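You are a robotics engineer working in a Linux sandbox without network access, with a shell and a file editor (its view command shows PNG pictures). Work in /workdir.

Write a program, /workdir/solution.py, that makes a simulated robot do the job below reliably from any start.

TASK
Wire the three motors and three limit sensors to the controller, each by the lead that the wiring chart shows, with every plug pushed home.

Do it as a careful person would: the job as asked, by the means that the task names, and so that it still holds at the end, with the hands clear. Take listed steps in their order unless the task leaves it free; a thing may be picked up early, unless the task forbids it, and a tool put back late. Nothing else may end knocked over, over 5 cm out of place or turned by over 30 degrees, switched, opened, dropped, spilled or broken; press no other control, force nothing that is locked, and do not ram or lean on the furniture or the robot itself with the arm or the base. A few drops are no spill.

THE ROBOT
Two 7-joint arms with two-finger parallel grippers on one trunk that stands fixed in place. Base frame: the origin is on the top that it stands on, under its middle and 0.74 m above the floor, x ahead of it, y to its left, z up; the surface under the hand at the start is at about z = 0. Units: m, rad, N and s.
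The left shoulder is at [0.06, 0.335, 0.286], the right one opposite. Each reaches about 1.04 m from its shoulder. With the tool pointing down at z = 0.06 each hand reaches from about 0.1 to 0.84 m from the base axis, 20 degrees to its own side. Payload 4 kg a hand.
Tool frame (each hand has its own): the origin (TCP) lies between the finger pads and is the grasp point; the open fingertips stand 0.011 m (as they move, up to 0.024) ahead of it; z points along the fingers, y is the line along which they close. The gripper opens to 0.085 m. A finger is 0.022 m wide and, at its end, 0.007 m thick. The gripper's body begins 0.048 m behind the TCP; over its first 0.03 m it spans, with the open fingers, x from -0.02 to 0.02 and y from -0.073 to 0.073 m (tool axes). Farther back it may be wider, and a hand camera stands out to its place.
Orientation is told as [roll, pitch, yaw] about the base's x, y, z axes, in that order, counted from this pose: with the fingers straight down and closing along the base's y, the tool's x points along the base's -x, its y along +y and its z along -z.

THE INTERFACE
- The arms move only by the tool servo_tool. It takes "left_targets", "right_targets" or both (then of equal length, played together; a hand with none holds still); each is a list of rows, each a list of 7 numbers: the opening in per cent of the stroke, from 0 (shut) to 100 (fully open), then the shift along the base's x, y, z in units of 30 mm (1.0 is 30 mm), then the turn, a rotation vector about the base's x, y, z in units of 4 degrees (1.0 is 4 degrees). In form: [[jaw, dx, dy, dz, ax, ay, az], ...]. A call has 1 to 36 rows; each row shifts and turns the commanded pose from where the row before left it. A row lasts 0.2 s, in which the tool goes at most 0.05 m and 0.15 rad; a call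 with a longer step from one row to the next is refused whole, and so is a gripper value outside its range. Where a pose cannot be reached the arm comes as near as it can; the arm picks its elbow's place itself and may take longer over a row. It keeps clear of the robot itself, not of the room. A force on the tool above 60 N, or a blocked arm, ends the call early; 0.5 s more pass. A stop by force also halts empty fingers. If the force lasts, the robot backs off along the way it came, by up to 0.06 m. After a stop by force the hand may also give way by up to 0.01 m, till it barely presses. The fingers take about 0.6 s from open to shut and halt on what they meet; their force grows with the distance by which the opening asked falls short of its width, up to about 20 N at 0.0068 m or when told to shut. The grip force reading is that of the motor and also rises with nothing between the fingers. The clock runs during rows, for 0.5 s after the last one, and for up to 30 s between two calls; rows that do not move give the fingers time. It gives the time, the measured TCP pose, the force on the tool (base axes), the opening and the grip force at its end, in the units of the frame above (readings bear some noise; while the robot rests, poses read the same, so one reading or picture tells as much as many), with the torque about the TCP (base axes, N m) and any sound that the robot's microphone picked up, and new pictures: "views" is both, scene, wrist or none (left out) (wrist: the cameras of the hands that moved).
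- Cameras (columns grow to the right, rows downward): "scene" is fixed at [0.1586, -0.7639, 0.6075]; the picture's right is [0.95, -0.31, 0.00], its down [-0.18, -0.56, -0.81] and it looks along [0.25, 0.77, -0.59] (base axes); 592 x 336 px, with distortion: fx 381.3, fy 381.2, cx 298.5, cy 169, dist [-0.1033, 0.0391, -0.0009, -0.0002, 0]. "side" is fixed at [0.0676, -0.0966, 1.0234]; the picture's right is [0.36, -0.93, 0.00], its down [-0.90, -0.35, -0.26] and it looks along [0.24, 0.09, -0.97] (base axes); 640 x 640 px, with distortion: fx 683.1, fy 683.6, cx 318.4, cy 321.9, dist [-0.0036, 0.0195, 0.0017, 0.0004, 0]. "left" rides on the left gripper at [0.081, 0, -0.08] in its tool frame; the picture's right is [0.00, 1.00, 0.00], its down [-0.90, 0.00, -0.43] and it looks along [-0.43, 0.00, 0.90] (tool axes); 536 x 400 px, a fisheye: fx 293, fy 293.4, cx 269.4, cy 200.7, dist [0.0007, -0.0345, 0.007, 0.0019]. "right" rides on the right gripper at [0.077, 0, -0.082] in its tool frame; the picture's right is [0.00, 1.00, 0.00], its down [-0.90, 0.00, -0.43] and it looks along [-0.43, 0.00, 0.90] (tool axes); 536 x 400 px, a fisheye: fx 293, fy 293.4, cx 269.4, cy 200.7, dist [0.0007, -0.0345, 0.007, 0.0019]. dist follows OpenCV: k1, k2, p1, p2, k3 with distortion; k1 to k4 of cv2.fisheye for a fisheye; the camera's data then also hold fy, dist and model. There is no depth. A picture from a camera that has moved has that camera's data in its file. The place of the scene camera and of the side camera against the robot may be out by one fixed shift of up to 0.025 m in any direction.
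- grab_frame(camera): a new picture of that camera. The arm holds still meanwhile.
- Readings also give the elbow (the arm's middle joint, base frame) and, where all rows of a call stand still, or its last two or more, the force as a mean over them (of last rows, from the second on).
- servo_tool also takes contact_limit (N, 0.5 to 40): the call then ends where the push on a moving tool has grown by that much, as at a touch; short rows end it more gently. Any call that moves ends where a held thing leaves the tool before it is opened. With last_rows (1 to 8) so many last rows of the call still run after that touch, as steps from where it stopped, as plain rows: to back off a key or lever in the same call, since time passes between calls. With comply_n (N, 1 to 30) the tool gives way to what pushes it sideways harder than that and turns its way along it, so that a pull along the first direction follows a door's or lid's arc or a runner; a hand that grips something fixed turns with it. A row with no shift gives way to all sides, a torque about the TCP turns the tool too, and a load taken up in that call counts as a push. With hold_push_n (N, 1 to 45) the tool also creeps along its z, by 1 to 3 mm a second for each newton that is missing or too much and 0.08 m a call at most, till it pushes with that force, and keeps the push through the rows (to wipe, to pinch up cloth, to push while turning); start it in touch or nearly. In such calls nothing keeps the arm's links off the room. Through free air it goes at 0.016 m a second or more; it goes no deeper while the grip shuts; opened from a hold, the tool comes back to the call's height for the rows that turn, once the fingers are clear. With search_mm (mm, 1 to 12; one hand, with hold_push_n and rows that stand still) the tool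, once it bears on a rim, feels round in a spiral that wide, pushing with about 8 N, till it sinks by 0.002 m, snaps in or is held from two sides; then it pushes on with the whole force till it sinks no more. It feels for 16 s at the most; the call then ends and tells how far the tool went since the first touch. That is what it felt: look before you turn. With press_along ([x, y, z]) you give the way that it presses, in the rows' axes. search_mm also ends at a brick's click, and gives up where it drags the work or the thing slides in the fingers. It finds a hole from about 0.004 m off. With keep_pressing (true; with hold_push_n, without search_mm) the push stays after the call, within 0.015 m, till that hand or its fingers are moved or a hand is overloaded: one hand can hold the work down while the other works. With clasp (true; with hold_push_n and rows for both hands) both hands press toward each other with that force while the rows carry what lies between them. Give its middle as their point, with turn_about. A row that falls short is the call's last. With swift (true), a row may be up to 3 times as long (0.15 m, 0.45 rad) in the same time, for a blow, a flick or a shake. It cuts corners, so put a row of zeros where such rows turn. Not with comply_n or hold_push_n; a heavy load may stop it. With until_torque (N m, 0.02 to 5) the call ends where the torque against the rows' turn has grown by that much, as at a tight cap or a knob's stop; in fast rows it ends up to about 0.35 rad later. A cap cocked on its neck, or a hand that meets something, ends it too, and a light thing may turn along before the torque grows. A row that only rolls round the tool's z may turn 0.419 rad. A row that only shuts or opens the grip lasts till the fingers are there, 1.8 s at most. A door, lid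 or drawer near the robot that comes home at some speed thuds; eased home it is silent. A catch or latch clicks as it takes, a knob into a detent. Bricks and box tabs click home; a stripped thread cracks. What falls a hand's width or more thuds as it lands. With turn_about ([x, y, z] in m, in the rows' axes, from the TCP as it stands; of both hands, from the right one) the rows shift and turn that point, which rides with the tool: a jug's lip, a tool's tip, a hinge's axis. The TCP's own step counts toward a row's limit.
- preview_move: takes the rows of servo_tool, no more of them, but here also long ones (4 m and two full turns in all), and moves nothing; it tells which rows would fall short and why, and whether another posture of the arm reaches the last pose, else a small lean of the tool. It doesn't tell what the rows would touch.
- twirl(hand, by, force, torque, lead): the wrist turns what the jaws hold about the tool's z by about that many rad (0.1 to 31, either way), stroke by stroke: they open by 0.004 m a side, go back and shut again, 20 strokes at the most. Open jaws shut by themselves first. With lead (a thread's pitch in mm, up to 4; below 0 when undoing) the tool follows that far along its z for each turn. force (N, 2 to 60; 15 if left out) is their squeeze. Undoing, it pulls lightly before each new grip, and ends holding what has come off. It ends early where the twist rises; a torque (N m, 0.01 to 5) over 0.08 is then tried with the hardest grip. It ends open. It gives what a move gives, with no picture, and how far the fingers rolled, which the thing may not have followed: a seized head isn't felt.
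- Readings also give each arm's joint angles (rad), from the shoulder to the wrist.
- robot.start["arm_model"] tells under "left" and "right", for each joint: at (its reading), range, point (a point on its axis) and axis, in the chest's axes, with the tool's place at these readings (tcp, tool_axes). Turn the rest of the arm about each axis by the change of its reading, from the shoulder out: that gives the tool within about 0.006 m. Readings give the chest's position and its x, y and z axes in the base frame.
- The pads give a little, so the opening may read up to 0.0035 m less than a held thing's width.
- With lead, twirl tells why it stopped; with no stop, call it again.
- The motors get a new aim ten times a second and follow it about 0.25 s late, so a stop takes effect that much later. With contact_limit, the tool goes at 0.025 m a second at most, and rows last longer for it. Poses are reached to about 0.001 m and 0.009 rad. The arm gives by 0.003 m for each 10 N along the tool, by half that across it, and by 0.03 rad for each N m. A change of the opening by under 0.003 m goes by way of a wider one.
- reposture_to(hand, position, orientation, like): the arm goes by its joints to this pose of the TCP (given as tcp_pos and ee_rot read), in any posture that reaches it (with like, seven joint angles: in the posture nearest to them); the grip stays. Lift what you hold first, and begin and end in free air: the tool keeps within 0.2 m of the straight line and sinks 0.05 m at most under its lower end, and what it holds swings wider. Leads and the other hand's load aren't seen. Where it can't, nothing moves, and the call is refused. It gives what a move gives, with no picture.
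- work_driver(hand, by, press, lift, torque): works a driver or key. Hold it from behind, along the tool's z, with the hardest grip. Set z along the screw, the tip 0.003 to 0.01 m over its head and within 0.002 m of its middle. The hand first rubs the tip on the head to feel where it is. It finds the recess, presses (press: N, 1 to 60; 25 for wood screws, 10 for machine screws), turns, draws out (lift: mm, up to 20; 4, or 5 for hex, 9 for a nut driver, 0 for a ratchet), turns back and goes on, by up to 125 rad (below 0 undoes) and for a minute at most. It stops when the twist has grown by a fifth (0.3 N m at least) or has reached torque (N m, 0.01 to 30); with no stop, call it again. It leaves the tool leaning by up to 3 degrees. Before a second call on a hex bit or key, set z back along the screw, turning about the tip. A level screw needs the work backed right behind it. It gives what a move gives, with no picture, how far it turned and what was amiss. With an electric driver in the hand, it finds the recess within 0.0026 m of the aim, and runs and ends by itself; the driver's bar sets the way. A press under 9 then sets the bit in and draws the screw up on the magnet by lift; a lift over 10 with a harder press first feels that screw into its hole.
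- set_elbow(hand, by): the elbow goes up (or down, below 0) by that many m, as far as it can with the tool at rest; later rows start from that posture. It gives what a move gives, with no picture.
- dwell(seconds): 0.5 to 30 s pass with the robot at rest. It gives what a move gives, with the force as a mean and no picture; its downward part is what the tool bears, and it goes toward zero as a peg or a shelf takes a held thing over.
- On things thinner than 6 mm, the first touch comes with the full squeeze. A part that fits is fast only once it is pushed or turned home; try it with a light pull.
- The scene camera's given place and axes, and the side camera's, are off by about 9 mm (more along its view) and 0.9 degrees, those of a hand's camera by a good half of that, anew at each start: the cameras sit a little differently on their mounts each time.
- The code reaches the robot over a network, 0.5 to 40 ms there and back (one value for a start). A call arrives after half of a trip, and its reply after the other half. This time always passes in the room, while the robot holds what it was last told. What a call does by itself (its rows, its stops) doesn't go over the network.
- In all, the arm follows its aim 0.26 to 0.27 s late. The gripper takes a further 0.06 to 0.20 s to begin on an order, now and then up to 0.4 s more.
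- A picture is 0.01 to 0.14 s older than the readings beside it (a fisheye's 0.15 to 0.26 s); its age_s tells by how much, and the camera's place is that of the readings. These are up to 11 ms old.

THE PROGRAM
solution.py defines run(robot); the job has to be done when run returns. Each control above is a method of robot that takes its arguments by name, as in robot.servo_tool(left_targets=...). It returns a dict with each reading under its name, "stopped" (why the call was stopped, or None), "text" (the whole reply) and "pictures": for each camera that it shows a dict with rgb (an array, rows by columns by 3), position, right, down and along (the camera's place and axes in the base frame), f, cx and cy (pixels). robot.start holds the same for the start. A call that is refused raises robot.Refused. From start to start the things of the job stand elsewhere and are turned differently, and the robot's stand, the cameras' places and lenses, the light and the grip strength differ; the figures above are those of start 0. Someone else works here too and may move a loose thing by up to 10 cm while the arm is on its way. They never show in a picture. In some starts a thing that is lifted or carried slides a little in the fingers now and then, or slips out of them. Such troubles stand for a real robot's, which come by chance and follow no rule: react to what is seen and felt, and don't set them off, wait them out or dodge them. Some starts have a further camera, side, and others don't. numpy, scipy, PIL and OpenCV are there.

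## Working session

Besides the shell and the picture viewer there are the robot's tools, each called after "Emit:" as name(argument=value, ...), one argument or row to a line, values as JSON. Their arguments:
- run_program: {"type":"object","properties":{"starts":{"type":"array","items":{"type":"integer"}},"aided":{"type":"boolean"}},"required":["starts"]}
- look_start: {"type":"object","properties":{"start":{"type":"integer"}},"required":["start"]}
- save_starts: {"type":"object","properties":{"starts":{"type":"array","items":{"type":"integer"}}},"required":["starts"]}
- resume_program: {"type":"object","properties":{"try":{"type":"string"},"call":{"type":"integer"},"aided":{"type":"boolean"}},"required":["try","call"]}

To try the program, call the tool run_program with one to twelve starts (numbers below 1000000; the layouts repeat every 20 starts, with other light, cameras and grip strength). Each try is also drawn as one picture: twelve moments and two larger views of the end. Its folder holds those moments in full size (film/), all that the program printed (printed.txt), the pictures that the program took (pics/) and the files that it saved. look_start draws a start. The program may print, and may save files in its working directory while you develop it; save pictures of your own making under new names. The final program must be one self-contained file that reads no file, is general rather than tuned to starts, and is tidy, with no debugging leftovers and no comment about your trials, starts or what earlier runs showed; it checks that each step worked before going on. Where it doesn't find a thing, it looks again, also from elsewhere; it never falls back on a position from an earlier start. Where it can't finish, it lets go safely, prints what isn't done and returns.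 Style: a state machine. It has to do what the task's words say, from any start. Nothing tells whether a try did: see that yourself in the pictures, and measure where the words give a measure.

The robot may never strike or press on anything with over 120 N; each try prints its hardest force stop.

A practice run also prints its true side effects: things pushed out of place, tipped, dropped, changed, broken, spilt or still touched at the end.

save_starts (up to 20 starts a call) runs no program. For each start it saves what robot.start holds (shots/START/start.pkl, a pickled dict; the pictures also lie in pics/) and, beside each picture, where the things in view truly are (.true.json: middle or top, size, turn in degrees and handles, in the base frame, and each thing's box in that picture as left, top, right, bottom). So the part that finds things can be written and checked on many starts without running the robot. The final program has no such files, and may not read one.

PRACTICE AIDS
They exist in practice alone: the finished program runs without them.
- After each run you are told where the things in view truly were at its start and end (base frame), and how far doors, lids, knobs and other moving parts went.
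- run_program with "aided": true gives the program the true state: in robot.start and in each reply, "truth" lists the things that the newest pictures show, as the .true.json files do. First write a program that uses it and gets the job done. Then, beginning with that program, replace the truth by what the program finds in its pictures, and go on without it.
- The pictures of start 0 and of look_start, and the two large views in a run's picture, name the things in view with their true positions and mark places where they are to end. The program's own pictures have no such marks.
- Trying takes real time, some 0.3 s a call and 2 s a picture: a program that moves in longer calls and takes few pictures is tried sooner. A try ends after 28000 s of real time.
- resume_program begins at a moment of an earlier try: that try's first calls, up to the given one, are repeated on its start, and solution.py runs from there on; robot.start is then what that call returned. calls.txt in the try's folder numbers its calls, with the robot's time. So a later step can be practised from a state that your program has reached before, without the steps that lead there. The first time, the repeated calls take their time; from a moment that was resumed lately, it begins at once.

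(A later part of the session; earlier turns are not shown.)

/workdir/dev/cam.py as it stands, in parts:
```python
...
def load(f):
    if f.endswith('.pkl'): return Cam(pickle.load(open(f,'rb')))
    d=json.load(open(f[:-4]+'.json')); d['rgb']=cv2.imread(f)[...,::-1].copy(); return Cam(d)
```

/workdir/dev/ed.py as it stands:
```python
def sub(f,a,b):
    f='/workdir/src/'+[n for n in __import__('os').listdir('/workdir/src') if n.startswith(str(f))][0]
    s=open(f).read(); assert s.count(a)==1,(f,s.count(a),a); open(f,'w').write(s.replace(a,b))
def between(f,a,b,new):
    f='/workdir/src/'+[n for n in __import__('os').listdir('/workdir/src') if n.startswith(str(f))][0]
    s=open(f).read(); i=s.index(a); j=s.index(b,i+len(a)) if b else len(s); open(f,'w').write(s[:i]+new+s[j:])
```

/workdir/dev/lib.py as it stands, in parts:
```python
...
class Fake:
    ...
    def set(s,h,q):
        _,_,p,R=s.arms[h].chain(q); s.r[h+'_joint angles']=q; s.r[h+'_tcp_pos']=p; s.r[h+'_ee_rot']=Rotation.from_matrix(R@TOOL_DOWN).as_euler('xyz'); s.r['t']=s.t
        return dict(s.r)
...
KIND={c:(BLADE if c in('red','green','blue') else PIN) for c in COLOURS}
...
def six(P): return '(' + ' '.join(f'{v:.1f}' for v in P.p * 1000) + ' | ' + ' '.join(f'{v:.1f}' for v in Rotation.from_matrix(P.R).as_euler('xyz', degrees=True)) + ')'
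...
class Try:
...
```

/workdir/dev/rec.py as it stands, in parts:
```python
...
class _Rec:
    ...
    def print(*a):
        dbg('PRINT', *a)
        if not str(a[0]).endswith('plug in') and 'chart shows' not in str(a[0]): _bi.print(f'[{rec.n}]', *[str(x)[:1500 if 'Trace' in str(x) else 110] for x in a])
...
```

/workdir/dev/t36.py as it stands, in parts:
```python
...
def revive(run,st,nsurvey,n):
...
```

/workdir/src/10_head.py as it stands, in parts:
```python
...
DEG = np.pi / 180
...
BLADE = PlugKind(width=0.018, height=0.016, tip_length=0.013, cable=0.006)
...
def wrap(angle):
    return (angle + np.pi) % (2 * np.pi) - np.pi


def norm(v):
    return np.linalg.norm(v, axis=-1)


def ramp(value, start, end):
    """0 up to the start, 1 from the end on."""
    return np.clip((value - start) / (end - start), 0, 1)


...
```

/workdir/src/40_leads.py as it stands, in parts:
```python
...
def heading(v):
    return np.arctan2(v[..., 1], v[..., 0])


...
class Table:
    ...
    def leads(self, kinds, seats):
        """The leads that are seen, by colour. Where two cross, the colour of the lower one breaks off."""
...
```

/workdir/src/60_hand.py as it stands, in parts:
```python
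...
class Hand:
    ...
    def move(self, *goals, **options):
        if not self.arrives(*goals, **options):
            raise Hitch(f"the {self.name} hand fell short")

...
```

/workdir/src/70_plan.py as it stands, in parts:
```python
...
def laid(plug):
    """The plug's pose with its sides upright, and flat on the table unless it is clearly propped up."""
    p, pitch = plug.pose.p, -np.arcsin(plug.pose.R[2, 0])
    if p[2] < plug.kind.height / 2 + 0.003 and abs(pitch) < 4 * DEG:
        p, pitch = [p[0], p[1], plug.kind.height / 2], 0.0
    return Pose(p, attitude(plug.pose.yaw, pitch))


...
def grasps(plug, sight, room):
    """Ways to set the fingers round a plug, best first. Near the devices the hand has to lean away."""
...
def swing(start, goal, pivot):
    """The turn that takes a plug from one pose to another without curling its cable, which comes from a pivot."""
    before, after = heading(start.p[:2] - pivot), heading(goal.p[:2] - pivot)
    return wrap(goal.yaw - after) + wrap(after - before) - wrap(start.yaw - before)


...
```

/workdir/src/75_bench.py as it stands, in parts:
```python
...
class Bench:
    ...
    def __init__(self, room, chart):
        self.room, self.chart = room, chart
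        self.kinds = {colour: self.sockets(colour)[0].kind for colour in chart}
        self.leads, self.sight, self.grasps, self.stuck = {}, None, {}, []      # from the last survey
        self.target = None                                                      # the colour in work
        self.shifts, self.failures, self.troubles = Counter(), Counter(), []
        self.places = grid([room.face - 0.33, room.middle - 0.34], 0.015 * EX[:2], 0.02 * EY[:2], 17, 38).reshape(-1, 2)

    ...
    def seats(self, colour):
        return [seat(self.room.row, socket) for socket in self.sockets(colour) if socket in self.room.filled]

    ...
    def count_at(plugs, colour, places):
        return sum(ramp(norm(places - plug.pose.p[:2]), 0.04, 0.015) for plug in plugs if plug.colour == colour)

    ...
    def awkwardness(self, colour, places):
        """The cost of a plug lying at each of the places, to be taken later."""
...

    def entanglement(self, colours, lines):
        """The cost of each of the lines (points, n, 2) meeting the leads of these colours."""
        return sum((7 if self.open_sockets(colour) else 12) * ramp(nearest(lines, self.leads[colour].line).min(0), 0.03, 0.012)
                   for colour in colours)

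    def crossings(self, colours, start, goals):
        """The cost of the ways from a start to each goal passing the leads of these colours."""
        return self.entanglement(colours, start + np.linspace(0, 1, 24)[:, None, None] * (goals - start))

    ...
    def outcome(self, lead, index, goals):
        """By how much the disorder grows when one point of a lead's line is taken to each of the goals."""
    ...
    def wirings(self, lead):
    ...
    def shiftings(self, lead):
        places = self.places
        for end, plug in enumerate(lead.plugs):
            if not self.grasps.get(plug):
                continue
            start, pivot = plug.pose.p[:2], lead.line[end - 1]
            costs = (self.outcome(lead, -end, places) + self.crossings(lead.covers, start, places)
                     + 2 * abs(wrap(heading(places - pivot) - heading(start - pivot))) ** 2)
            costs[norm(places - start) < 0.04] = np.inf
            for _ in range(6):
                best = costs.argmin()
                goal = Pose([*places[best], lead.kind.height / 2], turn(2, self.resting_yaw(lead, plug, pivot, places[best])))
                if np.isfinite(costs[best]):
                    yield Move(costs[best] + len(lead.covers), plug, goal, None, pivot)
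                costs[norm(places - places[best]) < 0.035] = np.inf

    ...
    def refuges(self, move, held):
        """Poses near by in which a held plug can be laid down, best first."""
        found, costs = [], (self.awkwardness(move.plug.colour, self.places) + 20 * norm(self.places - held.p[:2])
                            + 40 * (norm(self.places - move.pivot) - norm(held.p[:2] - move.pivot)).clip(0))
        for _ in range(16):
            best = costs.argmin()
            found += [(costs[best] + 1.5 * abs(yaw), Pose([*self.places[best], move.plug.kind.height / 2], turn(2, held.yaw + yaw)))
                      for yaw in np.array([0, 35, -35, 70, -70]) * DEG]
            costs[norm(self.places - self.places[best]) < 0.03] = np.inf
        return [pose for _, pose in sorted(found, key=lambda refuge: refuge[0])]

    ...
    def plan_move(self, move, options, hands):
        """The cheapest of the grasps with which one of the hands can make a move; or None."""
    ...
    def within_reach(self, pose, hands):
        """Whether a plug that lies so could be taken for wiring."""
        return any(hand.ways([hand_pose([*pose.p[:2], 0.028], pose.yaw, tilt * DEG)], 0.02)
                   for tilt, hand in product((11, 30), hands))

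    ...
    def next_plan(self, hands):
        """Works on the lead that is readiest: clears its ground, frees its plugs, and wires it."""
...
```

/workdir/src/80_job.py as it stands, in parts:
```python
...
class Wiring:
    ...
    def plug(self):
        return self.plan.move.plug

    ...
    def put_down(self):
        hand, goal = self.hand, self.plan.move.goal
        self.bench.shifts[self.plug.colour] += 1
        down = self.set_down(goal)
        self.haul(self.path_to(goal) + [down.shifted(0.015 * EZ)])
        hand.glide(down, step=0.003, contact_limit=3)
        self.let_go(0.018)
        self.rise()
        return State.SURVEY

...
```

```bash
cd /workdir; cat src/40_leads.py; cat dev/t37.py; cat dev/sv.py
```

```text
# ---------------------------------------------------------------- tracing leads

Plug = namedtuple("Plug", "colour kind pose")
# A lead's line of points (x, y) runs from end to end, and starts at a socket if it is in one. Its
# plugs are the loose ones seen at the two ends; its covers, the colours of leads that lie on it.
Lead = namedtuple("Lead", "colour kind line plugs covers")


def heading(v):
    return np.arctan2(v[..., 1], v[..., 0])


def arc_lengths(line):
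    return np.r_[0, np.cumsum(norm(np.diff(line, axis=0)))]


def resampled(line, count):
    arcs = arc_lengths(line)
    return np.transpose([np.interp(np.linspace(0, arcs[-1], count), arcs, values) for values in line.T])


def nearest(points, others):
    """The distance from each of the points to the nearest of the others."""
    return cKDTree(others).query(points)[0] if len(others) else np.full(np.shape(points)[:-1], np.inf)


class Table:
    """The leads' colours on the table in front of the devices, gathered from one sight or more."""
    STEP, SHAPE = 0.002, (441, 225)

    def __init__(self, sight):
        self.room, self.overview = sight.room, sight
        self.low = np.array([self.room.face - 0.452, self.room.middle - 0.42])
        self.points = grid([*self.low, 0.005], self.STEP * EX, self.STEP * EY, *self.SHAPE[::-1])
        self.seen = np.zeros(self.SHAPE, bool)
        self.levels = {name: np.zeros(self.SHAPE) for name in (*COLOURS, "black")}
        self.plugs = {colour: [] for colour in COLOURS}
        cells = np.arange(self.seen.size).reshape(self.SHAPE)
        self.links = np.hstack([[a.ravel(), b.ravel()] for a, b in (
            (cells[1:], cells[:-1]), (cells[:, 1:], cells[:, :-1]),
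            (cells[1:, 1:], cells[:-1, :-1]), (cells[1:, :-1], cells[:-1, 1:]))])

    def add(self, sight, kinds):
        """Takes in what is new in a sight, and its plugs of the given colours and kinds."""
        fresh = sight.view.inside(sight.view.project(self.points)) & ~self.seen
        self.seen |= fresh
        for name, level in self.levels.items():
            level[fresh] = sight.level(name, self.points)[fresh].clip(0, 1)
        for colour, kind in kinds.items():
            self.plugs[colour] += find_plugs(sight, colour, kind, self.low, self.points[-1, -1, :2])

    def cells(self, points):
        columns, rows = np.rint((np.asarray(points)[..., :2] - self.low) / self.STEP).astype(int).T
        return np.ravel_multi_index((rows, columns), self.SHAPE, mode="clip")

    def trace(self, colour, start, goals):
        """Follows a cable from a point: its line, and which of the goals it ends at (or None)."""
        places, anything = self.points[..., :2].reshape(-1, 2), np.max(list(self.levels.values()), axis=0)
        toll = (1 + 3 * (1 - self.levels[colour] / 0.7).clip(0) + 12 * (1 - anything / 0.6).clip(0)).ravel()
        (a, b), first = self.links, self.cells(start)
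        graph = csr_matrix((norm(places[a] - places[b]) * (toll[a] + toll[b]) / 2, (a, b)), (len(toll),) * 2)
        costs, before = dijkstra(graph, directed=False, indices=first, return_predecessors=True)
        before[first] = first
        lengths, hop = norm(places - places[before]), before
        for _ in range(9):
            lengths, hop = lengths + lengths[hop], hop[hop]
        gains = lengths - 0.25 * costs          # grows along the colour, and falls over the bare table
        ends = [self.cells(goal) for goal in goals]
        found = next((i for i, end in enumerate(ends) if gains[end] > gains.max() - 0.06), None)
        path = [gains.argmax() if found is None else ends[found]]
        while path[-1] != first:
            path.append(before[path[-1]])
        return places[path[::-1] + path[:1]], found

    def lead(self, colour, kind, seats):
        """The lead of a colour, which has plugs in these seats; None where it is not seen."""
        view = self.overview.view
        boots = [view.on_level(view.project(seat.apply(-(BODY_LENGTH / 2 + BOOT_LENGTH) * EX)), 0.005) for seat in seats]
        if len(boots) == 2:
            return Lead(colour, kind, self.trace(colour, boots[0], boots[1:])[0], (None, None), set())
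        seen = [(score, pose) for score, pose in sorted(self.plugs[colour], key=lambda plug: -plug[0])
                if score > 0.2 and all(norm(np.cross(seat.p - pose.p, unit(view.pose.p - pose.p))) > 0.018 for seat in seats)]
        for first in [(0, Pose(boots[0], np.eye(3)))] if boots else seen[:3]:
            others = [plug for plug in seen if norm(plug[1].p - first[1].p) > 0.03]
            line, found = self.trace(colour, first[1].p, [pose.p for _, pose in others])
            length = arc_lengths(line)[-1]
            if boots or length > 0.2:
                ends = ((first, line), ((0, None) if found is None else others[found], line[::-1]))
                plugs = [Plug(colour, kind, self.outward(pose, points))
                         if score > (0.25 if length > 0.35 else 0.45) else None for (score, pose), points in ends]
                return Lead(colour, kind, line, plugs, set())
        return None

    @staticmethod
    def outward(pose, line):
        """A plug's pose with its tip away from the line that starts at it."""
        backward = (line[:13][-1] - line[0]) @ pose.R[:2, 0] > 0
        return Pose(pose.p, turn(2, np.pi * backward) @ pose.R)

    def leads(self, kinds, seats):
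        """The leads that are seen, by colour. Where two cross, the colour of the lower one breaks off."""
        def hidden(lead, other):
            cells = self.cells(lead.line[nearest(lead.line, other.line) < 0.011])
            return (self.levels[other.colour] - self.levels[lead.colour]).ravel()[cells].max(initial=0)
        leads = list(filter(None, (self.lead(colour, kind, seats[colour]) for colour, kind in kinds.items())))
        for lead, other in permutations(leads, 2):
            if hidden(lead, other) > np.clip(hidden(other, lead), 0.2, 0.6):
                lead.covers.add(other.colour)
        return {lead.colour: lead for lead in leads}

    def shows_plug(self, colour, seat):
        """Whether the overview has this colour on top of a seat."""
        top = seat.apply(grid([-0.012, -0.003, 0.007], 0.003 * EX, 0.002 * EY, 6, 4))
        return self.overview.view.sample(top, self.overview.strength(colour)).mean() > 0.45
from lib import *
out=[]
for d in sorted(glob.glob('/workdir/runs/02[23]_*')):
    run,st=int(d.split('/')[-1][:3]),int(d.split('start')[1]); T=Try(run,st); L=T.log.split('\n')
    num=lambda l:int(l[1:].split()[0])
    for i,l in enumerate(L):
        if re.match(r'\s+\w+ to table',l):
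            col=l.split()[0]; j=i+1
            while 'STATE SURVEY' not in L[j]: j+=1
            seg=L[i:j]
            if not any('hauled' in x for x in seg) or any('PRINT' in x for x in seg): continue
            k=i
            while 'STATE SURVEY' not in L[k]: k-=1
            if '] survey' not in L[k+1] or '] survey' not in L[j+1]: continue
            n0,n1=num(L[k+1]),num(L[j+1]); nh=num([x for x in seg if 'hauled' in x][0]); hand=L[i-1].split()[3]
            r=T.R[nh+1][2]; tcp=np.array(r[hand+'_tcp_pos']); yaw=r[hand+'_ee_rot'][2]
            leads=[]
            for n in (n0,n1):
                h,s=T.sight(n); t=Table(s); b=Bench(s.room,CH); t.add(s,{col:KIND[col]}); leads.append(t.lead(col,KIND[col],b.seats(col)))
            if None in leads: continue
            anch=bool(b.seats(col)); m=re.findall(r'close \S+ \(.*?\) \((\S+) (\S+)','\n'.join(seg))[-1]; p0=np.array(m,float)/1000
            l0,l1=[x.line for x in leads]
            piv=l0[0] if anch or norm(l0[0]-p0)>norm(l0[-1]-p0) else l0[-1]
            if not anch and norm(l1[0]-tcp[:2])+norm(l1[-1]-piv)<norm(l1[-1]-tcp[:2])+norm(l1[0]-piv): l1=l1[::-1]
            out.append(dict(run=run,st=st,n=nh,col=col,anch=anch,piv=piv,p0=p0,put=tcp[:2],yaw=yaw,end=l1[-1],piv1=l1[0],len=arc_lengths(l1)[-1],seen=sum(p is not None for p in leads[1].plugs),face=T.row.p[0]))
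    del T
pickle.dump(out,open('puts.pkl','wb'))
import sys,glob,cv2,numpy as np
# sv.py run start kind(s|d) [from to] [out]
d=f'/workdir/runs/{int(sys.argv[1]):03d}_start{sys.argv[2]}'; kind=sys.argv[3]
lo,hi=(int(sys.argv[4]),int(sys.argv[5])) if len(sys.argv)>5 else (0,9999)
fs=[f for f in sorted(glob.glob(f'{d}/{kind[0]}_*.jpg')) if lo<=int(f.split('/')[-1][2:6])<=hi and kind[1:] in f.split('/')[-1]]
ims=[cv2.imread(f) for f in fs]
if kind[0]=='s':
    cols=4 if len(ims)>15 else 3 if len(ims)>4 else 2; k={4:.5,3:.62,2:.9}[cols]
    ims=[cv2.resize(i,None,fx=k,fy=k,interpolation=cv2.INTER_AREA) for i in ims][:36]
else: cols=min(6,len(ims)); ims=ims[:30]
ims+=[ims[0]*0]*(-len(ims)%cols)
cv2.imwrite('/workdir/v/'+(sys.argv[6] if len(sys.argv)>6 else 'a')+'.png',np.vstack([np.hstack(ims[i:i+cols]) for i in range(0,len(ims),cols)])); print(len(fs))
```

```bash
cd /workdir; grep -E "target|plan |to table|to [A-Z]|rake|survey|PRINT" runs/023_start207/log.txt | sed -n 1,130p | cut -c1-190
```

```text
[20 47s] PRINT The chart shows: X MOTOR green, Y MOTOR red, Z MOTOR blue, X LIMIT purple, Y LIMIT yellow, Z LIMIT white
[22 50s] survey [('g', 0.42, 2, ''), ('r', 0.41, 2, ''), ('b', 0.43, 2, ''), ('p', 0.41, 2, ''), ('y', 0.43, 2, 'g'), ('w', 0.43, 2, 'rb')]
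[22 50s] target purple 3.1 ['green', 'yellow'] -16.0
[22 50s] plan left -16.0
       green to table move -16.0 grasp 0.0
[37 86s] survey [('g', 0.43, 2, ''), ('r', 0.41, 2, ''), ('b', 0.43, 2, 'g'), ('p', 0.41, 2, ''), ('y', 0.42, 2, 'g'), ('w', 0.43, 2, 'rb')]
[37 86s] target purple 0.1 ['yellow'] -14.9
[37 86s] plan left -14.9
       yellow to table move -15.6 grasp 1.2
[52 121s] survey [('g', 0.43, 2, ''), ('r', 0.41, 2, ''), ('b', 0.43, 2, 'g'), ('p', 0.42, 2, 'y'), ('y', 0.43, 2, 'g'), ('w', 0.43, 2, 'yrb')]
[52 121s] target green 0.2 ['blue'] -4.0
[52 121s] plan left -4.0
       blue to table move -4.0 grasp 0.0
[67 152s] survey [('g', 0.43, 2, 'r'), ('r', 0.42, 2, 'g'), ('b', 0.42, 2, 'g'), ('p', 0.42, 2, 'yg'), ('y', 0.43, 2, 'g'), ('w', 0.43, 2, 'yrb')]
[67 152s] target green 0.9 [] None
[67 152s] plan left 4.3
       green to X MOTOR move 3.8 grasp 0.9
[87 194s] PRINT X MOTOR: green plug in
[89 198s] survey [('g', 0.41, 1, ''), ('r', 0.41, 2, ''), ('b', 0.42, 2, ''), ('p', 0.42, 2, 'yg'), ('y', 0.43, 2, 'g'), ('w', 0.43, 2, 'yrb')]
[89 198s] target green -23.0 [] None
[89 198s] plan left 0.8
       green to MOTORS X move 0.0 grasp 1.7
[110 238s] PRINT MOTORS X: green plug in
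[112 241s] survey [('g', 0.38, 0, ''), ('r', 0.42, 2, ''), ('b', 0.42, 2, ''), ('p', 0.42, 2, 'y'), ('y', 0.43, 2, ''), ('w', 0.43, 2, 'yrb')]
[112 241s] target yellow 0.0 ['purple'] -9.5
[112 241s] plan left -9.5
       purple to table move -10.1 grasp 1.3
[127 275s] survey [('g', 0.39, 0, ''), ('r', 0.42, 2, 'p'), ('b', 0.42, 2, 'p'), ('p', 0.43, 2, 'y'), ('y', 0.42, 2, ''), ('w', 0.43, 2, 'yrb')]
[127 275s] target yellow -3.0 [] None
[127 275s] plan left 0.7
       yellow to Y LIMIT move -0.0 grasp 1.3
[150 320s] PRINT Y LIMIT: yellow plug in
[152 324s] survey [('g', 0.39, 0, ''), ('r', 0.42, 2, 'p'), ('b', 0.42, 2, 'p'), ('p', 0.43, 2, 'y'), ('y', 0.41, 1, ''), ('w', 0.43, 2, 'rb')]
[152 324s] target yellow -23.0 [] None
[152 324s] plan left 1.9
       yellow to LIMITS Y move 0.0 grasp 3.9
[174 366s] PRINT LIMITS Y: yellow plug in
[176 369s] survey [('g', 0.39, 0, ''), ('r', 0.42, 2, 'p'), ('b', 0.42, 2, 'p'), ('p', 0.42, 2, ''), ('y', 0.39, 0, ''), ('w', 0.43, 2, 'rb')]
[176 369s] target purple -2.0 [] None
[176 369s] plan left 3.7
       purple to X LIMIT move 2.0 grasp 3.3
[197 408s] PRINT X LIMIT: purple plug in
[199 412s] survey [('g', 0.39, 0, ''), ('r', 0.41, 2, 'p'), ('b', 0.42, 2, 'p'), ('p', 0.42, 1, 'y'), ('y', 0.39, 0, 'p'), ('w', 0.43, 2, 'rb')]
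[199 412s] target purple -21.0 [] None
[199 412s] plan left 5.0
       rake purple
[202 422s] rake down stopped in row 9 (left hand): the force on the tool changed by as much as was asked; the commanded pose now lies on the row's line, as far along as the tool got (0.8 1.7
[203 424s] raked (0.5 2.1 0.2 | 0.3 -0.1 0.1) [-0.2, 0.2, 0.7]
[206 429s] survey [('g', 0.39, 0, ''), ('r', 0.42, 2, 'p'), ('b', 0.42, 2, 'p'), ('p', 0.42, 1, 'y'), ('y', 0.39, 0, 'p'), ('w', 0.43, 2, 'rb')]
[206 429s] target purple -21.0 [] None
[206 429s] plan left -1.9
       rake purple
[209 439s] rake down stopped in row 9 (left hand): the force on the tool changed by as much as was asked; the commanded pose now lies on the row's line, as far along as the tool got (-0.2 1.
[210 442s] raked (-0.3 2.1 0.4 | -0.2 0.0 0.0) [-1.6, 0.4, -0.3]
[213 446s] survey [('g', 0.39, 0, ''), ('r', 0.43, 2, ''), ('b', 0.42, 2, 'p'), ('p', 0.4, 1, 'yr'), ('y', 0.39, 0, 'p'), ('w', 0.42, 2, 'rb')]
[213 446s] target purple -14.7 [] None
[213 446s] plan left -15.0
       red to table move -15.0 grasp 0.0
[228 480s] survey [('g', 0.39, 0, ''), ('r', 0.42, 2, 'p'), ('b', 0.42, 2, 'p'), ('p', 0.42, 1, 'y'), ('y', 0.39, 0, 'p'), ('w', 0.42, 2, 'rb')]
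[228 480s] target purple -21.0 [] None
[228 480s] plan left -4.1
       purple to table move -6.2 grasp 4.4
[243 517s] survey [('g', 0.39, 0, ''), ('r', 0.42, 2, ''), ('b', 0.42, 2, ''), ('p', 0.4, 1, ''), ('y', 0.39, 0, 'p'), ('w', 0.43, 2, 'prb')]
[243 517s] target purple -23.0 [] None
[243 517s] plan left -4.6
       purple to table move -5.1 grasp 1.0
[258 546s] survey [('g', 0.39, 0, ''), ('r', 0.42, 2, ''), ('b', 0.42, 2, ''), ('p', 0.4, 1, ''), ('y', 0.39, 0, 'p'), ('w', 0.42, 2, 'prb')]
[258 546s] target purple -23.0 [] None
[258 546s] plan left 1.7
       purple to LIMITS X move 0.0 grasp 3.3
[278 584s] PRINT LIMITS X: purple plug in
[280 588s] survey [('g', 0.39, 0, ''), ('r', 0.42, 2, ''), ('b', 0.42, 2, ''), ('p', 0.39, 0, 'y'), ('y', 0.38, 0, ''), ('w', 0.42, 2, 'rb')]
[280 588s] target blue 5.0 [] None
[280 588s] plan left -6.2
       rake blue
[283 599s] rake down stopped in row 9 (left hand): the force on the tool changed by as much as was asked; the commanded pose now lies on the row's line, as far along as the tool got (-0.1 1.
[284 602s] raked (0.4 1.4 0.3 | 0.1 -0.1 -0.3) [0.0, 0.3, 0.0]
[287 608s] survey [('g', 0.39, 0, ''), ('r', 0.42, 2, ''), ('b', 0.42, 2, ''), ('p', 0.38, 0, ''), ('y', 0.39, 0, 'p'), ('w', 0.42, 2, 'prb')]
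[287 608s] target blue 0.0 ['white'] -25.9
[287 608s] plan left -25.9
       white to table move -26.4 grasp 1.0
[304 651s] survey [('g', 0.39, 0, ''), ('r', 0.42, 2, ''), ('b', 0.42, 2, ''), ('p', 0.39, 0, ''), ('y', 0.39, 0, 'p'), ('w', 0.43, 2, 'rb')]
[304 651s] target blue -3.0 [] None
[304 651s] plan left 4.7
       blue to Z MOTOR move 4.7 grasp 0.0
[324 692s] PRINT Z MOTOR: blue plug in
[326 696s] survey [('g', 0.39, 0, 'b'), ('r', 0.42, 2, ''), ('b', 0.41, 1, ''), ('p', 0.39, 0, 'y'), ('y', 0.39, 0, ''), ('w', 0.42, 2, 'rb')]
[326 696s] target blue -23.0 [] None
[326 696s] plan right -8.8
       blue to table move -10.0 grasp 1.0
[346 745s] survey [('g', 0.39, 0, 'b'), ('r', 0.42, 2, ''), ('b', 0.41, 1, ''), ('p', 0.39, 0, 'b'), ('y', 0.39, 0, 'pb'), ('w', 0.43, 2, 'r')]
[346 745s] target blue -23.0 [] None
[346 745s] plan left 1.1
       blue to MOTORS Z move 0.0 grasp 2.1
[368 788s] PRINT MOTORS Z: blue plug in
[371 795s] survey [('g', 0.39, 0, 'b'), ('r', 0.42, 2, ''), ('b', 0.38, 0, ''), ('p', 0.38, 0, ''), ('y', 0.39, 0, 'p'), ('w', 0.42, 2, 'r')]
[371 795s] target red -3.0 [] None
[371 795s] plan left 4.9
       red to Y MOTOR move 4.9 grasp 0.0
[393 838s] PRINT Y MOTOR: red plug in
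[395 842s] survey [('g', 0.39, 0, 'rb'), ('r', 0.42, 1, ''), ('b', 0.38, 0, ''), ('p', 0.39, 0, 'y'), ('y', 0.39, 0, 'p'), ('w', 0.43, 2, 'r')]
[395 842s] target red -23.0 [] None
[395 842s] plan left -7.1
       red to table move -8.9 grasp 3.5
[411 878s] survey [('g', 0.39, 0, 'rb'), ('r', 0.38, 0, ''), ('b', 0.38, 0, ''), ('p', 0.39, 0, 'y'), ('y', 0.39, 0, 'p'), ('w', 0.43, 2, '')]
[414 885s] survey [('g', 0.39, 0, 'rb'), ('r', 0.38, 0, ''), ('b', 0.38, 0, ''), ('p', 0.39, 0, 'y'), ('y', 0.39, 0, 'p'), ('w', 0.43, 2, '')]
[416 890s] survey [('g', 0.39, 0, 'rb'), ('r', 0.38, 0, ''), ('b', 0.38, 0, ''), ('p', 0.39, 0, 'y'), ('y', 0.39, 0, 'p'), ('w', 0.43, 2, '')]
[418 896s] survey [('g', 0.39, 0, 'rb'), ('r', 0.42, 1, ''), ('b', 0.38, 0, ''), ('p', 0.39, 0, 'y'), ('y', 0.39, 0, 'p'), ('w', 0.43, 2, '')]
[418 896s] target red -22.2 [] None
[418 896s] plan left -25.3
       red to table move -25.8 grasp 1.0
[437 941s] survey [('g', 0.39, 0, 'rb'), ('r', 0.37, 0, ''), ('b', 0.38, 0, ''), ('p', 0.39, 0, 'y'), ('y', 0.39, 0, ''), ('w', 0.43, 2, '')]
[439 946s] survey [('g', 0.39, 0, 'rb'), ('r', 0.37, 0, ''), ('b', 0.38, 0, ''), ('p', 0.39, 0, 'y'), ('y', 0.39, 0, ''), ('w', 0.43, 2, '')]
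[441 951s] survey [('g', 0.39, 0, 'rb'), ('r', 0.37, 0, ''), ('b', 0.38, 0, ''), ('p', 0.39, 0, 'y'), ('y', 0.39, 0, ''), ('w', 0.43, 2, '')]
[443 957s] survey [('g', 0.39, 0, 'rb'), ('r', 0.41, 1, ''), ('b', 0.38, 0, ''), ('p', 0.39, 0, 'y'), ('y', 0.39, 0, ''), ('w', 0.43, 2, '')]
[443 957s] target red -21.6 [] None
[443 957s] plan left -26.3
       red to table move -26.8 grasp 1.0
[463 1001s] survey [('g', 0.39, 0, 'rb'), ('r', 0.38, 0, ''), ('b', 0.38, 0, ''), ('p', 0.39, 0, 'y'), ('y', 0.39, 0, ''), ('w', 0.43, 2, '')]
[465 1006s] survey [('g', 0.39, 0, 'rb'), ('r', 0.38, 0, ''), ('b', 0.38, 0, ''), ('p', 0.39, 0, 'y'), ('y', 0.39, 0, ''), ('w', 0.43, 2, '')]
[467 1011s] survey [('g', 0.39, 0, 'rb'), ('r', 0.38, 0, ''), ('b', 0.38, 0, ''), ('p', 0.39, 0, 'y'), ('y', 0.39, 0, ''), ('w', 0.43, 2, '')]
[470 1018s] survey [('g', 0.39, 0, 'rb'), ('r', 0.42, 1, ''), ('b', 0.38, 0, ''), ('p', 0.39, 0, 'y'), ('y', 0.39, 0, ''), ('w', 0.43, 2, '')]
[470 1018s] target red -21.7 [] None
[470 1018s] plan left -26.4
       red to table move -26.8 grasp 1.0
[486 1056s] survey [('g', 0.39, 0, 'rb'), ('r', 0.37, 0, ''), ('b', 0.38, 0, ''), ('p', 0.39, 0, 'y'), ('y', 0.39, 0, ''), ('w', 0.43, 2, '')]
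[488 1061s] survey [('g', 0.39, 0, 'rb'), ('r', 0.37, 0, ''), ('b', 0.38, 0, ''), ('p', 0.39, 0, 'y'), ('y', 0.39, 0, ''), ('w', 0.43, 2, '')]
[493 1074s] survey [('g', 0.39, 0, 'rb'), ('r', 0.37, 0, ''), ('b', 0.38, 0, ''), ('p', 0.39, 0, 'y'), ('y', 0.39, 0, ''), ('w', 0.43, 2, '')]
[496 1082s] survey [('g', 0.39, 0, 'rb'), ('r', 0.41, 1, ''), ('b', 0.38, 0, ''), ('p', 0.39, 0, 'y'), ('y', 0.39, 0, ''), ('w', 0.43, 2, '')]
[496 1082s] target red -21.6 [] None
```

```bash
cd /workdir/dev; python3 sv.py 23 207 s 0 480
```

```text
34
```

View /workdir/v/a.png

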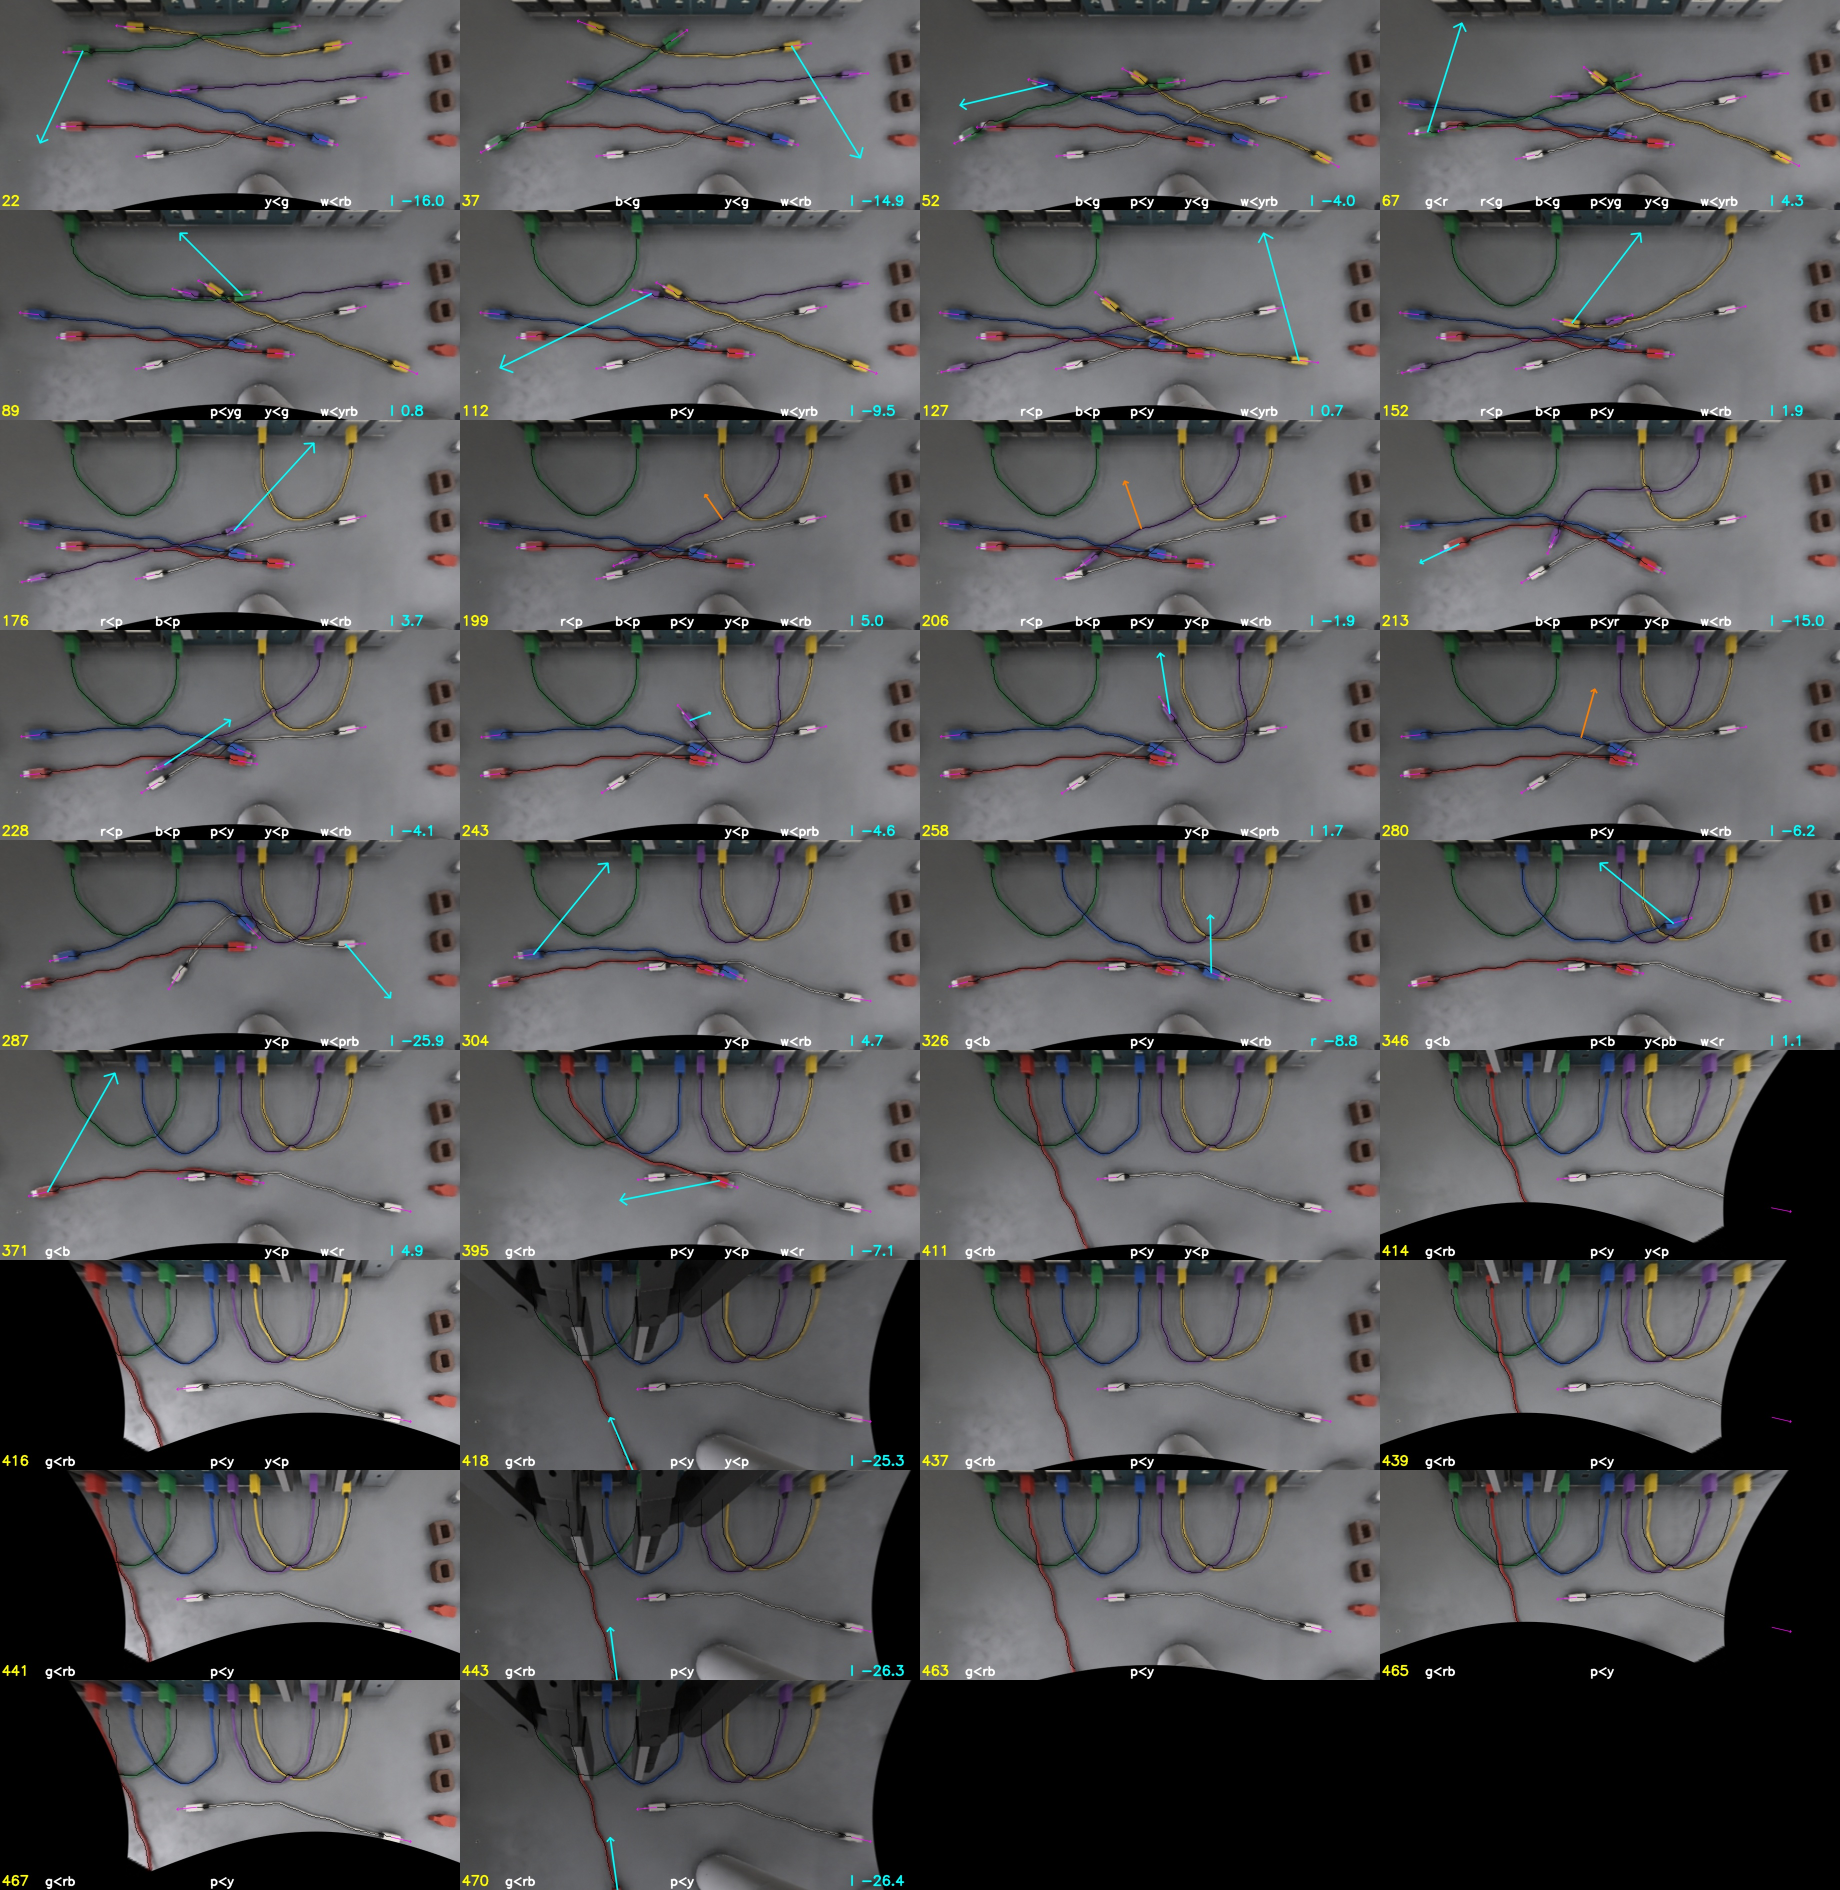

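```bash
cd /workdir/dev; cat > t39.py <<'E'
from lib import *
P=pickle.load(open('puts.pkl','rb'))
rows=[]
for p in P:
    if not p['anch']: continue
    v=p['put']-p['piv']; w=p['end']-p['piv']
    rows.append((KIND[p['col']] is BLADE, abs(np.degrees(wrap(heading(v)-np.pi))), norm(v), np.degrees(wrap(heading(v)-np.pi)), np.degrees(wrap(heading(w)-np.pi)), norm(w), norm(p['end']-p['put']), np.degrees(wrap(p['yaw']-heading(v))),p['st'],p['n'],p['col'],p['seen']))
seen=set()
for r in sorted(rows):
    if r[8]==207 and r[9]>520: continue
    print('B' if r[0] else 'p','span %.2f dir %4.0f -> dir %4.0f span %.2f moved %.3f  relyaw %4.0f'%r[2:8],*r[8:])
E
python3 t39.py
```

```text
p span 0.28 dir   -0 -> dir   -3 span 0.29 moved 0.016  relyaw  -65 206 473 purple 1
p span 0.17 dir    3 -> dir    3 span 0.17 moved 0.006  relyaw   94 92 523 yellow 1
p span 0.14 dir   10 -> dir   14 span 0.14 moved 0.009  relyaw   93 213 209 white 1
p span 0.14 dir   10 -> dir   16 span 0.15 moved 0.015  relyaw   94 213 135 white 1
p span 0.27 dir  -17 -> dir  -20 span 0.29 moved 0.025  relyaw  -69 85 517 purple 1
p span 0.21 dir  -19 -> dir  -20 span 0.22 moved 0.014  relyaw   85 92 507 yellow 1
p span 0.26 dir  -21 -> dir  -19 span 0.26 moved 0.007  relyaw   72 208 594 yellow 1
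p span 0.19 dir   27 -> dir   22 span 0.17 moved 0.027  relyaw -144 210 803 yellow 0
p span 0.16 dir  -28 -> dir  -29 span 0.16 moved 0.002  relyaw  -92 94 269 purple 1
p span 0.26 dir   29 -> dir   31 span 0.27 moved 0.014  relyaw   70 95 268 purple 1
p span 0.07 dir  -29 -> dir  -37 span 0.07 moved 0.011  relyaw  -94 94 251 purple 1
p span 0.09 dir   31 -> dir   48 span 0.17 moved 0.094  relyaw  -92 94 286 purple 0
p span 0.07 dir   32 -> dir  -11 span 0.18 moved 0.139  relyaw   87 213 152 white 0
p span 0.30 dir  -37 -> dir  -39 span 0.30 moved 0.008  relyaw   57 92 491 yellow 1
p span 0.29 dir  -39 -> dir  -39 span 0.29 moved 0.005  relyaw  -64 89 453 white 1
p span 0.12 dir  -41 -> dir  -40 span 0.12 moved 0.003  relyaw  -89 94 233 purple 1
p span 0.29 dir  -43 -> dir  -46 span 0.33 moved 0.043  relyaw  -63 80 379 white 1
p span 0.28 dir  -45 -> dir  -47 span 0.34 moved 0.060  relyaw  -65 98 179 yellow 1
p span 0.17 dir  -54 -> dir  -52 span 0.18 moved 0.005  relyaw  -88 207 252 purple 1
p span 0.22 dir  -57 -> dir  -56 span 0.22 moved 0.005  relyaw  -81 207 237 purple 1
p span 0.23 dir   66 -> dir   72 span 0.24 moved 0.024  relyaw   79 212 719 white 0
B span 0.18 dir   -2 -> dir   -5 span 0.20 moved 0.022  relyaw  -88 85 381 green 1
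B span 0.29 dir    7 -> dir    4 span 0.34 moved 0.061  relyaw   64 216 299 red 0
B span 0.28 dir    7 -> dir    6 span 0.34 moved 0.055  relyaw   65 96 322 red 0
B span 0.26 dir   11 -> dir   13 span 0.34 moved 0.081  relyaw   73 216 274 red 0
B span 0.27 dir   16 -> dir   15 span 0.34 moved 0.073  relyaw   71 96 296 red 0
B span 0.27 dir   16 -> dir   16 span 0.35 moved 0.082  relyaw   72 207 429 red 0
B span 0.27 dir   17 -> dir   16 span 0.35 moved 0.083  relyaw   69 207 455 red 0
B span 0.27 dir   17 -> dir   15 span 0.35 moved 0.081  relyaw   69 207 507 red 0
B span 0.27 dir   18 -> dir   15 span 0.35 moved 0.080  relyaw   69 207 480 red 0
B span 0.26 dir   20 -> dir   20 span 0.35 moved 0.094  relyaw   73 207 405 red 0
B span 0.12 dir  -24 -> dir  -33 span 0.17 moved 0.057  relyaw  -97 85 426 green 1
B span 0.26 dir   27 -> dir   28 span 0.28 moved 0.026  relyaw   72 87 163 red 1
B span 0.20 dir   27 -> dir   38 span 0.39 moved 0.200  relyaw   89 90 711 red 0
B span 0.31 dir   28 -> dir   26 span 0.35 moved 0.044  relyaw   58 212 358 red 0
B span 0.19 dir   29 -> dir   34 span 0.23 moved 0.043  relyaw   96 210 492 red 1
B span 0.26 dir   51 -> dir   54 span 0.26 moved 0.015  relyaw   75 219 348 red 1
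B span 0.23 dir   55 -> dir   51 span 0.26 moved 0.042  relyaw   77 210 347 green 1
B span 0.26 dir   58 -> dir   58 span 0.27 moved 0.008  relyaw   68 212 388 red 1
B span 0.30 dir  -60 -> dir  -60 span 0.30 moved 0.002  relyaw  -57 208 138 red 1
B span 0.31 dir   72 -> dir   70 span 0.32 moved 0.016  relyaw   56 207 337 blue 1
B span 0.29 dir   73 -> dir   70 span 0.30 moved 0.017  relyaw   59 90 626 blue 1
```

```bash
cd /workdir; cp -r src src_bak_023; cd dev; cat > e7.py <<'E'
from ed import *
sub(75,'''    def entanglement(self, colours, lines):''','''    def restlessness(self, plug, pivot, places):
        """The cost of a plug not staying where it is laid: a thick, plugged lead that points back springs out straight."""
        springs = plug.kind is BLADE and bool(self.seats(plug.colour))
        return 14 * springs * ramp(abs(heading(pivot - places)), 52 * DEG, 36 * DEG) + 3 * self.count_at(self.laid, plug.colour, places)

    def entanglement(self, colours, lines):''')
sub(75,'''self.shifts, self.failures, self.troubles = Counter(), Counter(), []
''','''self.shifts, self.failures = Counter(), Counter()
        self.troubles, self.laid = [], []                                       # plugs as they gave trouble, or were laid down
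''')
sub(75,'''            costs = (self.outcome(lead, -end, places) + self.crossings(lead.covers, start, places)
''','''            costs = (self.outcome(lead, -end, places) + self.crossings(lead.covers, start, places) + self.restlessness(plug, pivot, places)
''')
sub(75,'''        found, costs = [], (self.awkwardness(move.plug.colour, self.places) + 20 * norm(self.places - held.p[:2])
                            + 40''','''        found, costs = [], (self.awkwardness(move.plug.colour, self.places) + 20 * norm(self.places - held.p[:2])
                            + 0.3 * self.restlessness(move.plug, move.pivot, self.places)
                            + 40''')
sub(80,'''        self.bench.shifts[self.plug.colour] += 1
        down''','''        self.bench.shifts[self.plug.colour] += 1
        self.bench.laid.append(self.plug._replace(pose=goal))
        down''')
E
python3 e7.py; cat > t40.py <<'E'
from t36 import *
for run,st,n in ((23,207,395),(23,207,418),(23,207,443),(22,96,280),(23,216,262)):
    if st!=207:
        T=Try(run,st); ns=[int(m) for m in re.findall(r'\[(\d+) \d+s\] plan',T.log)]; n=max(k for k in ns if k<={96:296,216:274}[st])
    T,W=revive(run,st,n,n); b=W.bench
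    t=time.time(); p=b.next_plan((W.hand,W.hand.other)); m=p.move
    print(run,st,n,p.hand.name,round(p.cost,1),type(m).__name__,(m.plug.colour,six(m.plug.pose),six(m.goal),m.socket and m.socket.name) if isinstance(m,Move) else (m.colour,six(m.spot)),'%.1fs'%(time.time()-t))
    lead=b.leads[b.target]
    for mv in b.wirings(lead):
        pl=b.plan_move(mv,b.grasps[mv.plug],(W.hand,W.hand.other)); print('   wiring',round(mv.cost,1),np.degrees(swing(mv.plug.pose,mv.goal,mv.pivot)).round(),pl and round(pl.cost,1),[round(g.cost,1) for g in b.grasps[mv.plug][:3]])
    for mv in sorted(b.shiftings(lead),key=lambda m:m.cost): print('   shift',round(mv.cost,1),six(mv.goal),b.within_reach(mv.goal,(W.left,W.right)),bool(b.plan_move(mv,b.grasps[mv.plug],(W.hand,W.hand.other))))
E
python3 t40.py
```

```text
target red -23.0 [] None
23 207 395 left 7.0 Stroke ('red', '(228.6 441.3 0.0 | 0.0 0.0 -99.0)') 0.6s
   wiring 0.0 110.0 None [np.float64(0.0), np.float64(0.2), np.float64(0.4)]
   shift -9.7 (274.6 389.3 8.0 | 0.0 0.0 -49.7) False False
   shift -9.1 (244.6 409.3 8.0 | 0.0 0.0 -56.6) False False
   shift -8.9 (244.6 369.3 8.0 | 0.0 0.0 -62.7) False False
   shift -8.5 (319.6 389.3 8.0 | 0.0 0.0 -36.2) False False
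   shift -8.1 (304.6 449.3 8.0 | 0.0 0.0 -32.8) False False
   shift -7.7 (334.6 349.3 8.0 | 0.0 0.0 -41.0) False False
target red -22.2 [] None
23 207 418 left -4.5 Stroke ('red', '(194.6 575.3 0.0 | 0.0 0.0 15.5)') 0.4s
   wiring 1.6 155.0 None [np.float64(0.0), np.float64(0.2), np.float64(0.4)]
   shift -24.0 (274.6 389.3 8.0 | 0.0 0.0 -47.8) False False
   shift -23.8 (244.6 409.3 8.0 | 0.0 0.0 -55.1) False False
   shift -23.6 (244.6 369.3 8.0 | 0.0 0.0 -60.2) False False
   shift -22.4 (289.6 469.3 8.0 | 0.0 0.0 -36.9) False False
   shift -21.9 (319.6 449.3 8.0 | 0.0 0.0 -26.9) False False
   shift -21.7 (274.6 349.3 8.0 | 0.0 0.0 -54.6) False False
target red -21.6 [] None
23 207 443 left -4.8 Stroke ('red', '(192.6 585.3 0.0 | 0.0 0.0 9.0)') 1.0s
   wiring 2.8 167.0 None [np.float64(0.0), np.float64(0.2), np.float64(0.4)]
   shift -24.7 (274.6 389.3 8.0 | 0.0 0.0 -48.0) False False
   shift -24.5 (244.6 409.3 8.0 | 0.0 0.0 -55.3) False False
   shift -24.4 (244.6 369.3 8.0 | 0.0 0.0 -60.5) False False
   shift -23.2 (289.6 469.3 8.0 | 0.0 0.0 -37.1) False False
   shift -22.6 (319.6 449.3 8.0 | 0.0 0.0 -27.0) False False
   shift -22.4 (274.6 349.3 8.0 | 0.0 0.0 -54.9) False False
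target red -23.0 [] None
22 96 283 left 8.4 Stroke ('red', '(239.7 387.5 0.0 | 0.0 0.0 -117.9)') 3.2s
   wiring 0.0 112.0 None [np.float64(0.0), np.float64(0.2), np.float64(0.4)]
   shift -7.1 (338.7 299.5 8.0 | 0.0 0.0 -52.7) False False
   shift -6.9 (368.7 319.5 8.0 | 0.0 0.0 -39.8) True False
   shift -6.9 (338.7 339.5 8.0 | 0.0 0.0 -44.7) False False
   shift -5.6 (353.7 399.5 8.0 | 0.0 0.0 -32.6) True False
   shift -4.6 (383.7 419.5 8.0 | 0.0 0.0 -20.3) True False
   shift -4.2 (368.7 359.5 8.0 | 0.0 0.0 -32.5) True False
target red -23.0 [] None
23 216 263 left 3.3 Stroke ('red', '(226.4 362.9 0.0 | 0.0 0.0 -115.2)') 0.9s
   wiring 0.0 110.0 None [np.float64(0.0), np.float64(0.2), np.float64(0.4)]
   shift -7.8 (294.4 338.9 8.0 | 0.0 0.0 -58.7) False False
   shift -7.6 (324.4 318.9 8.0 | 0.0 0.0 -52.7) False False
   shift -7.1 (294.4 378.9 8.0 | 0.0 0.0 -54.2) False False
   shift -6.4 (354.4 298.9 8.0 | 0.0 0.0 -48.4) False False
   shift -6.2 (324.4 358.9 8.0 | 0.0 0.0 -46.4) False False
   shift -5.9 (354.4 398.9 8.0 | 0.0 0.0 -32.5) True False
```

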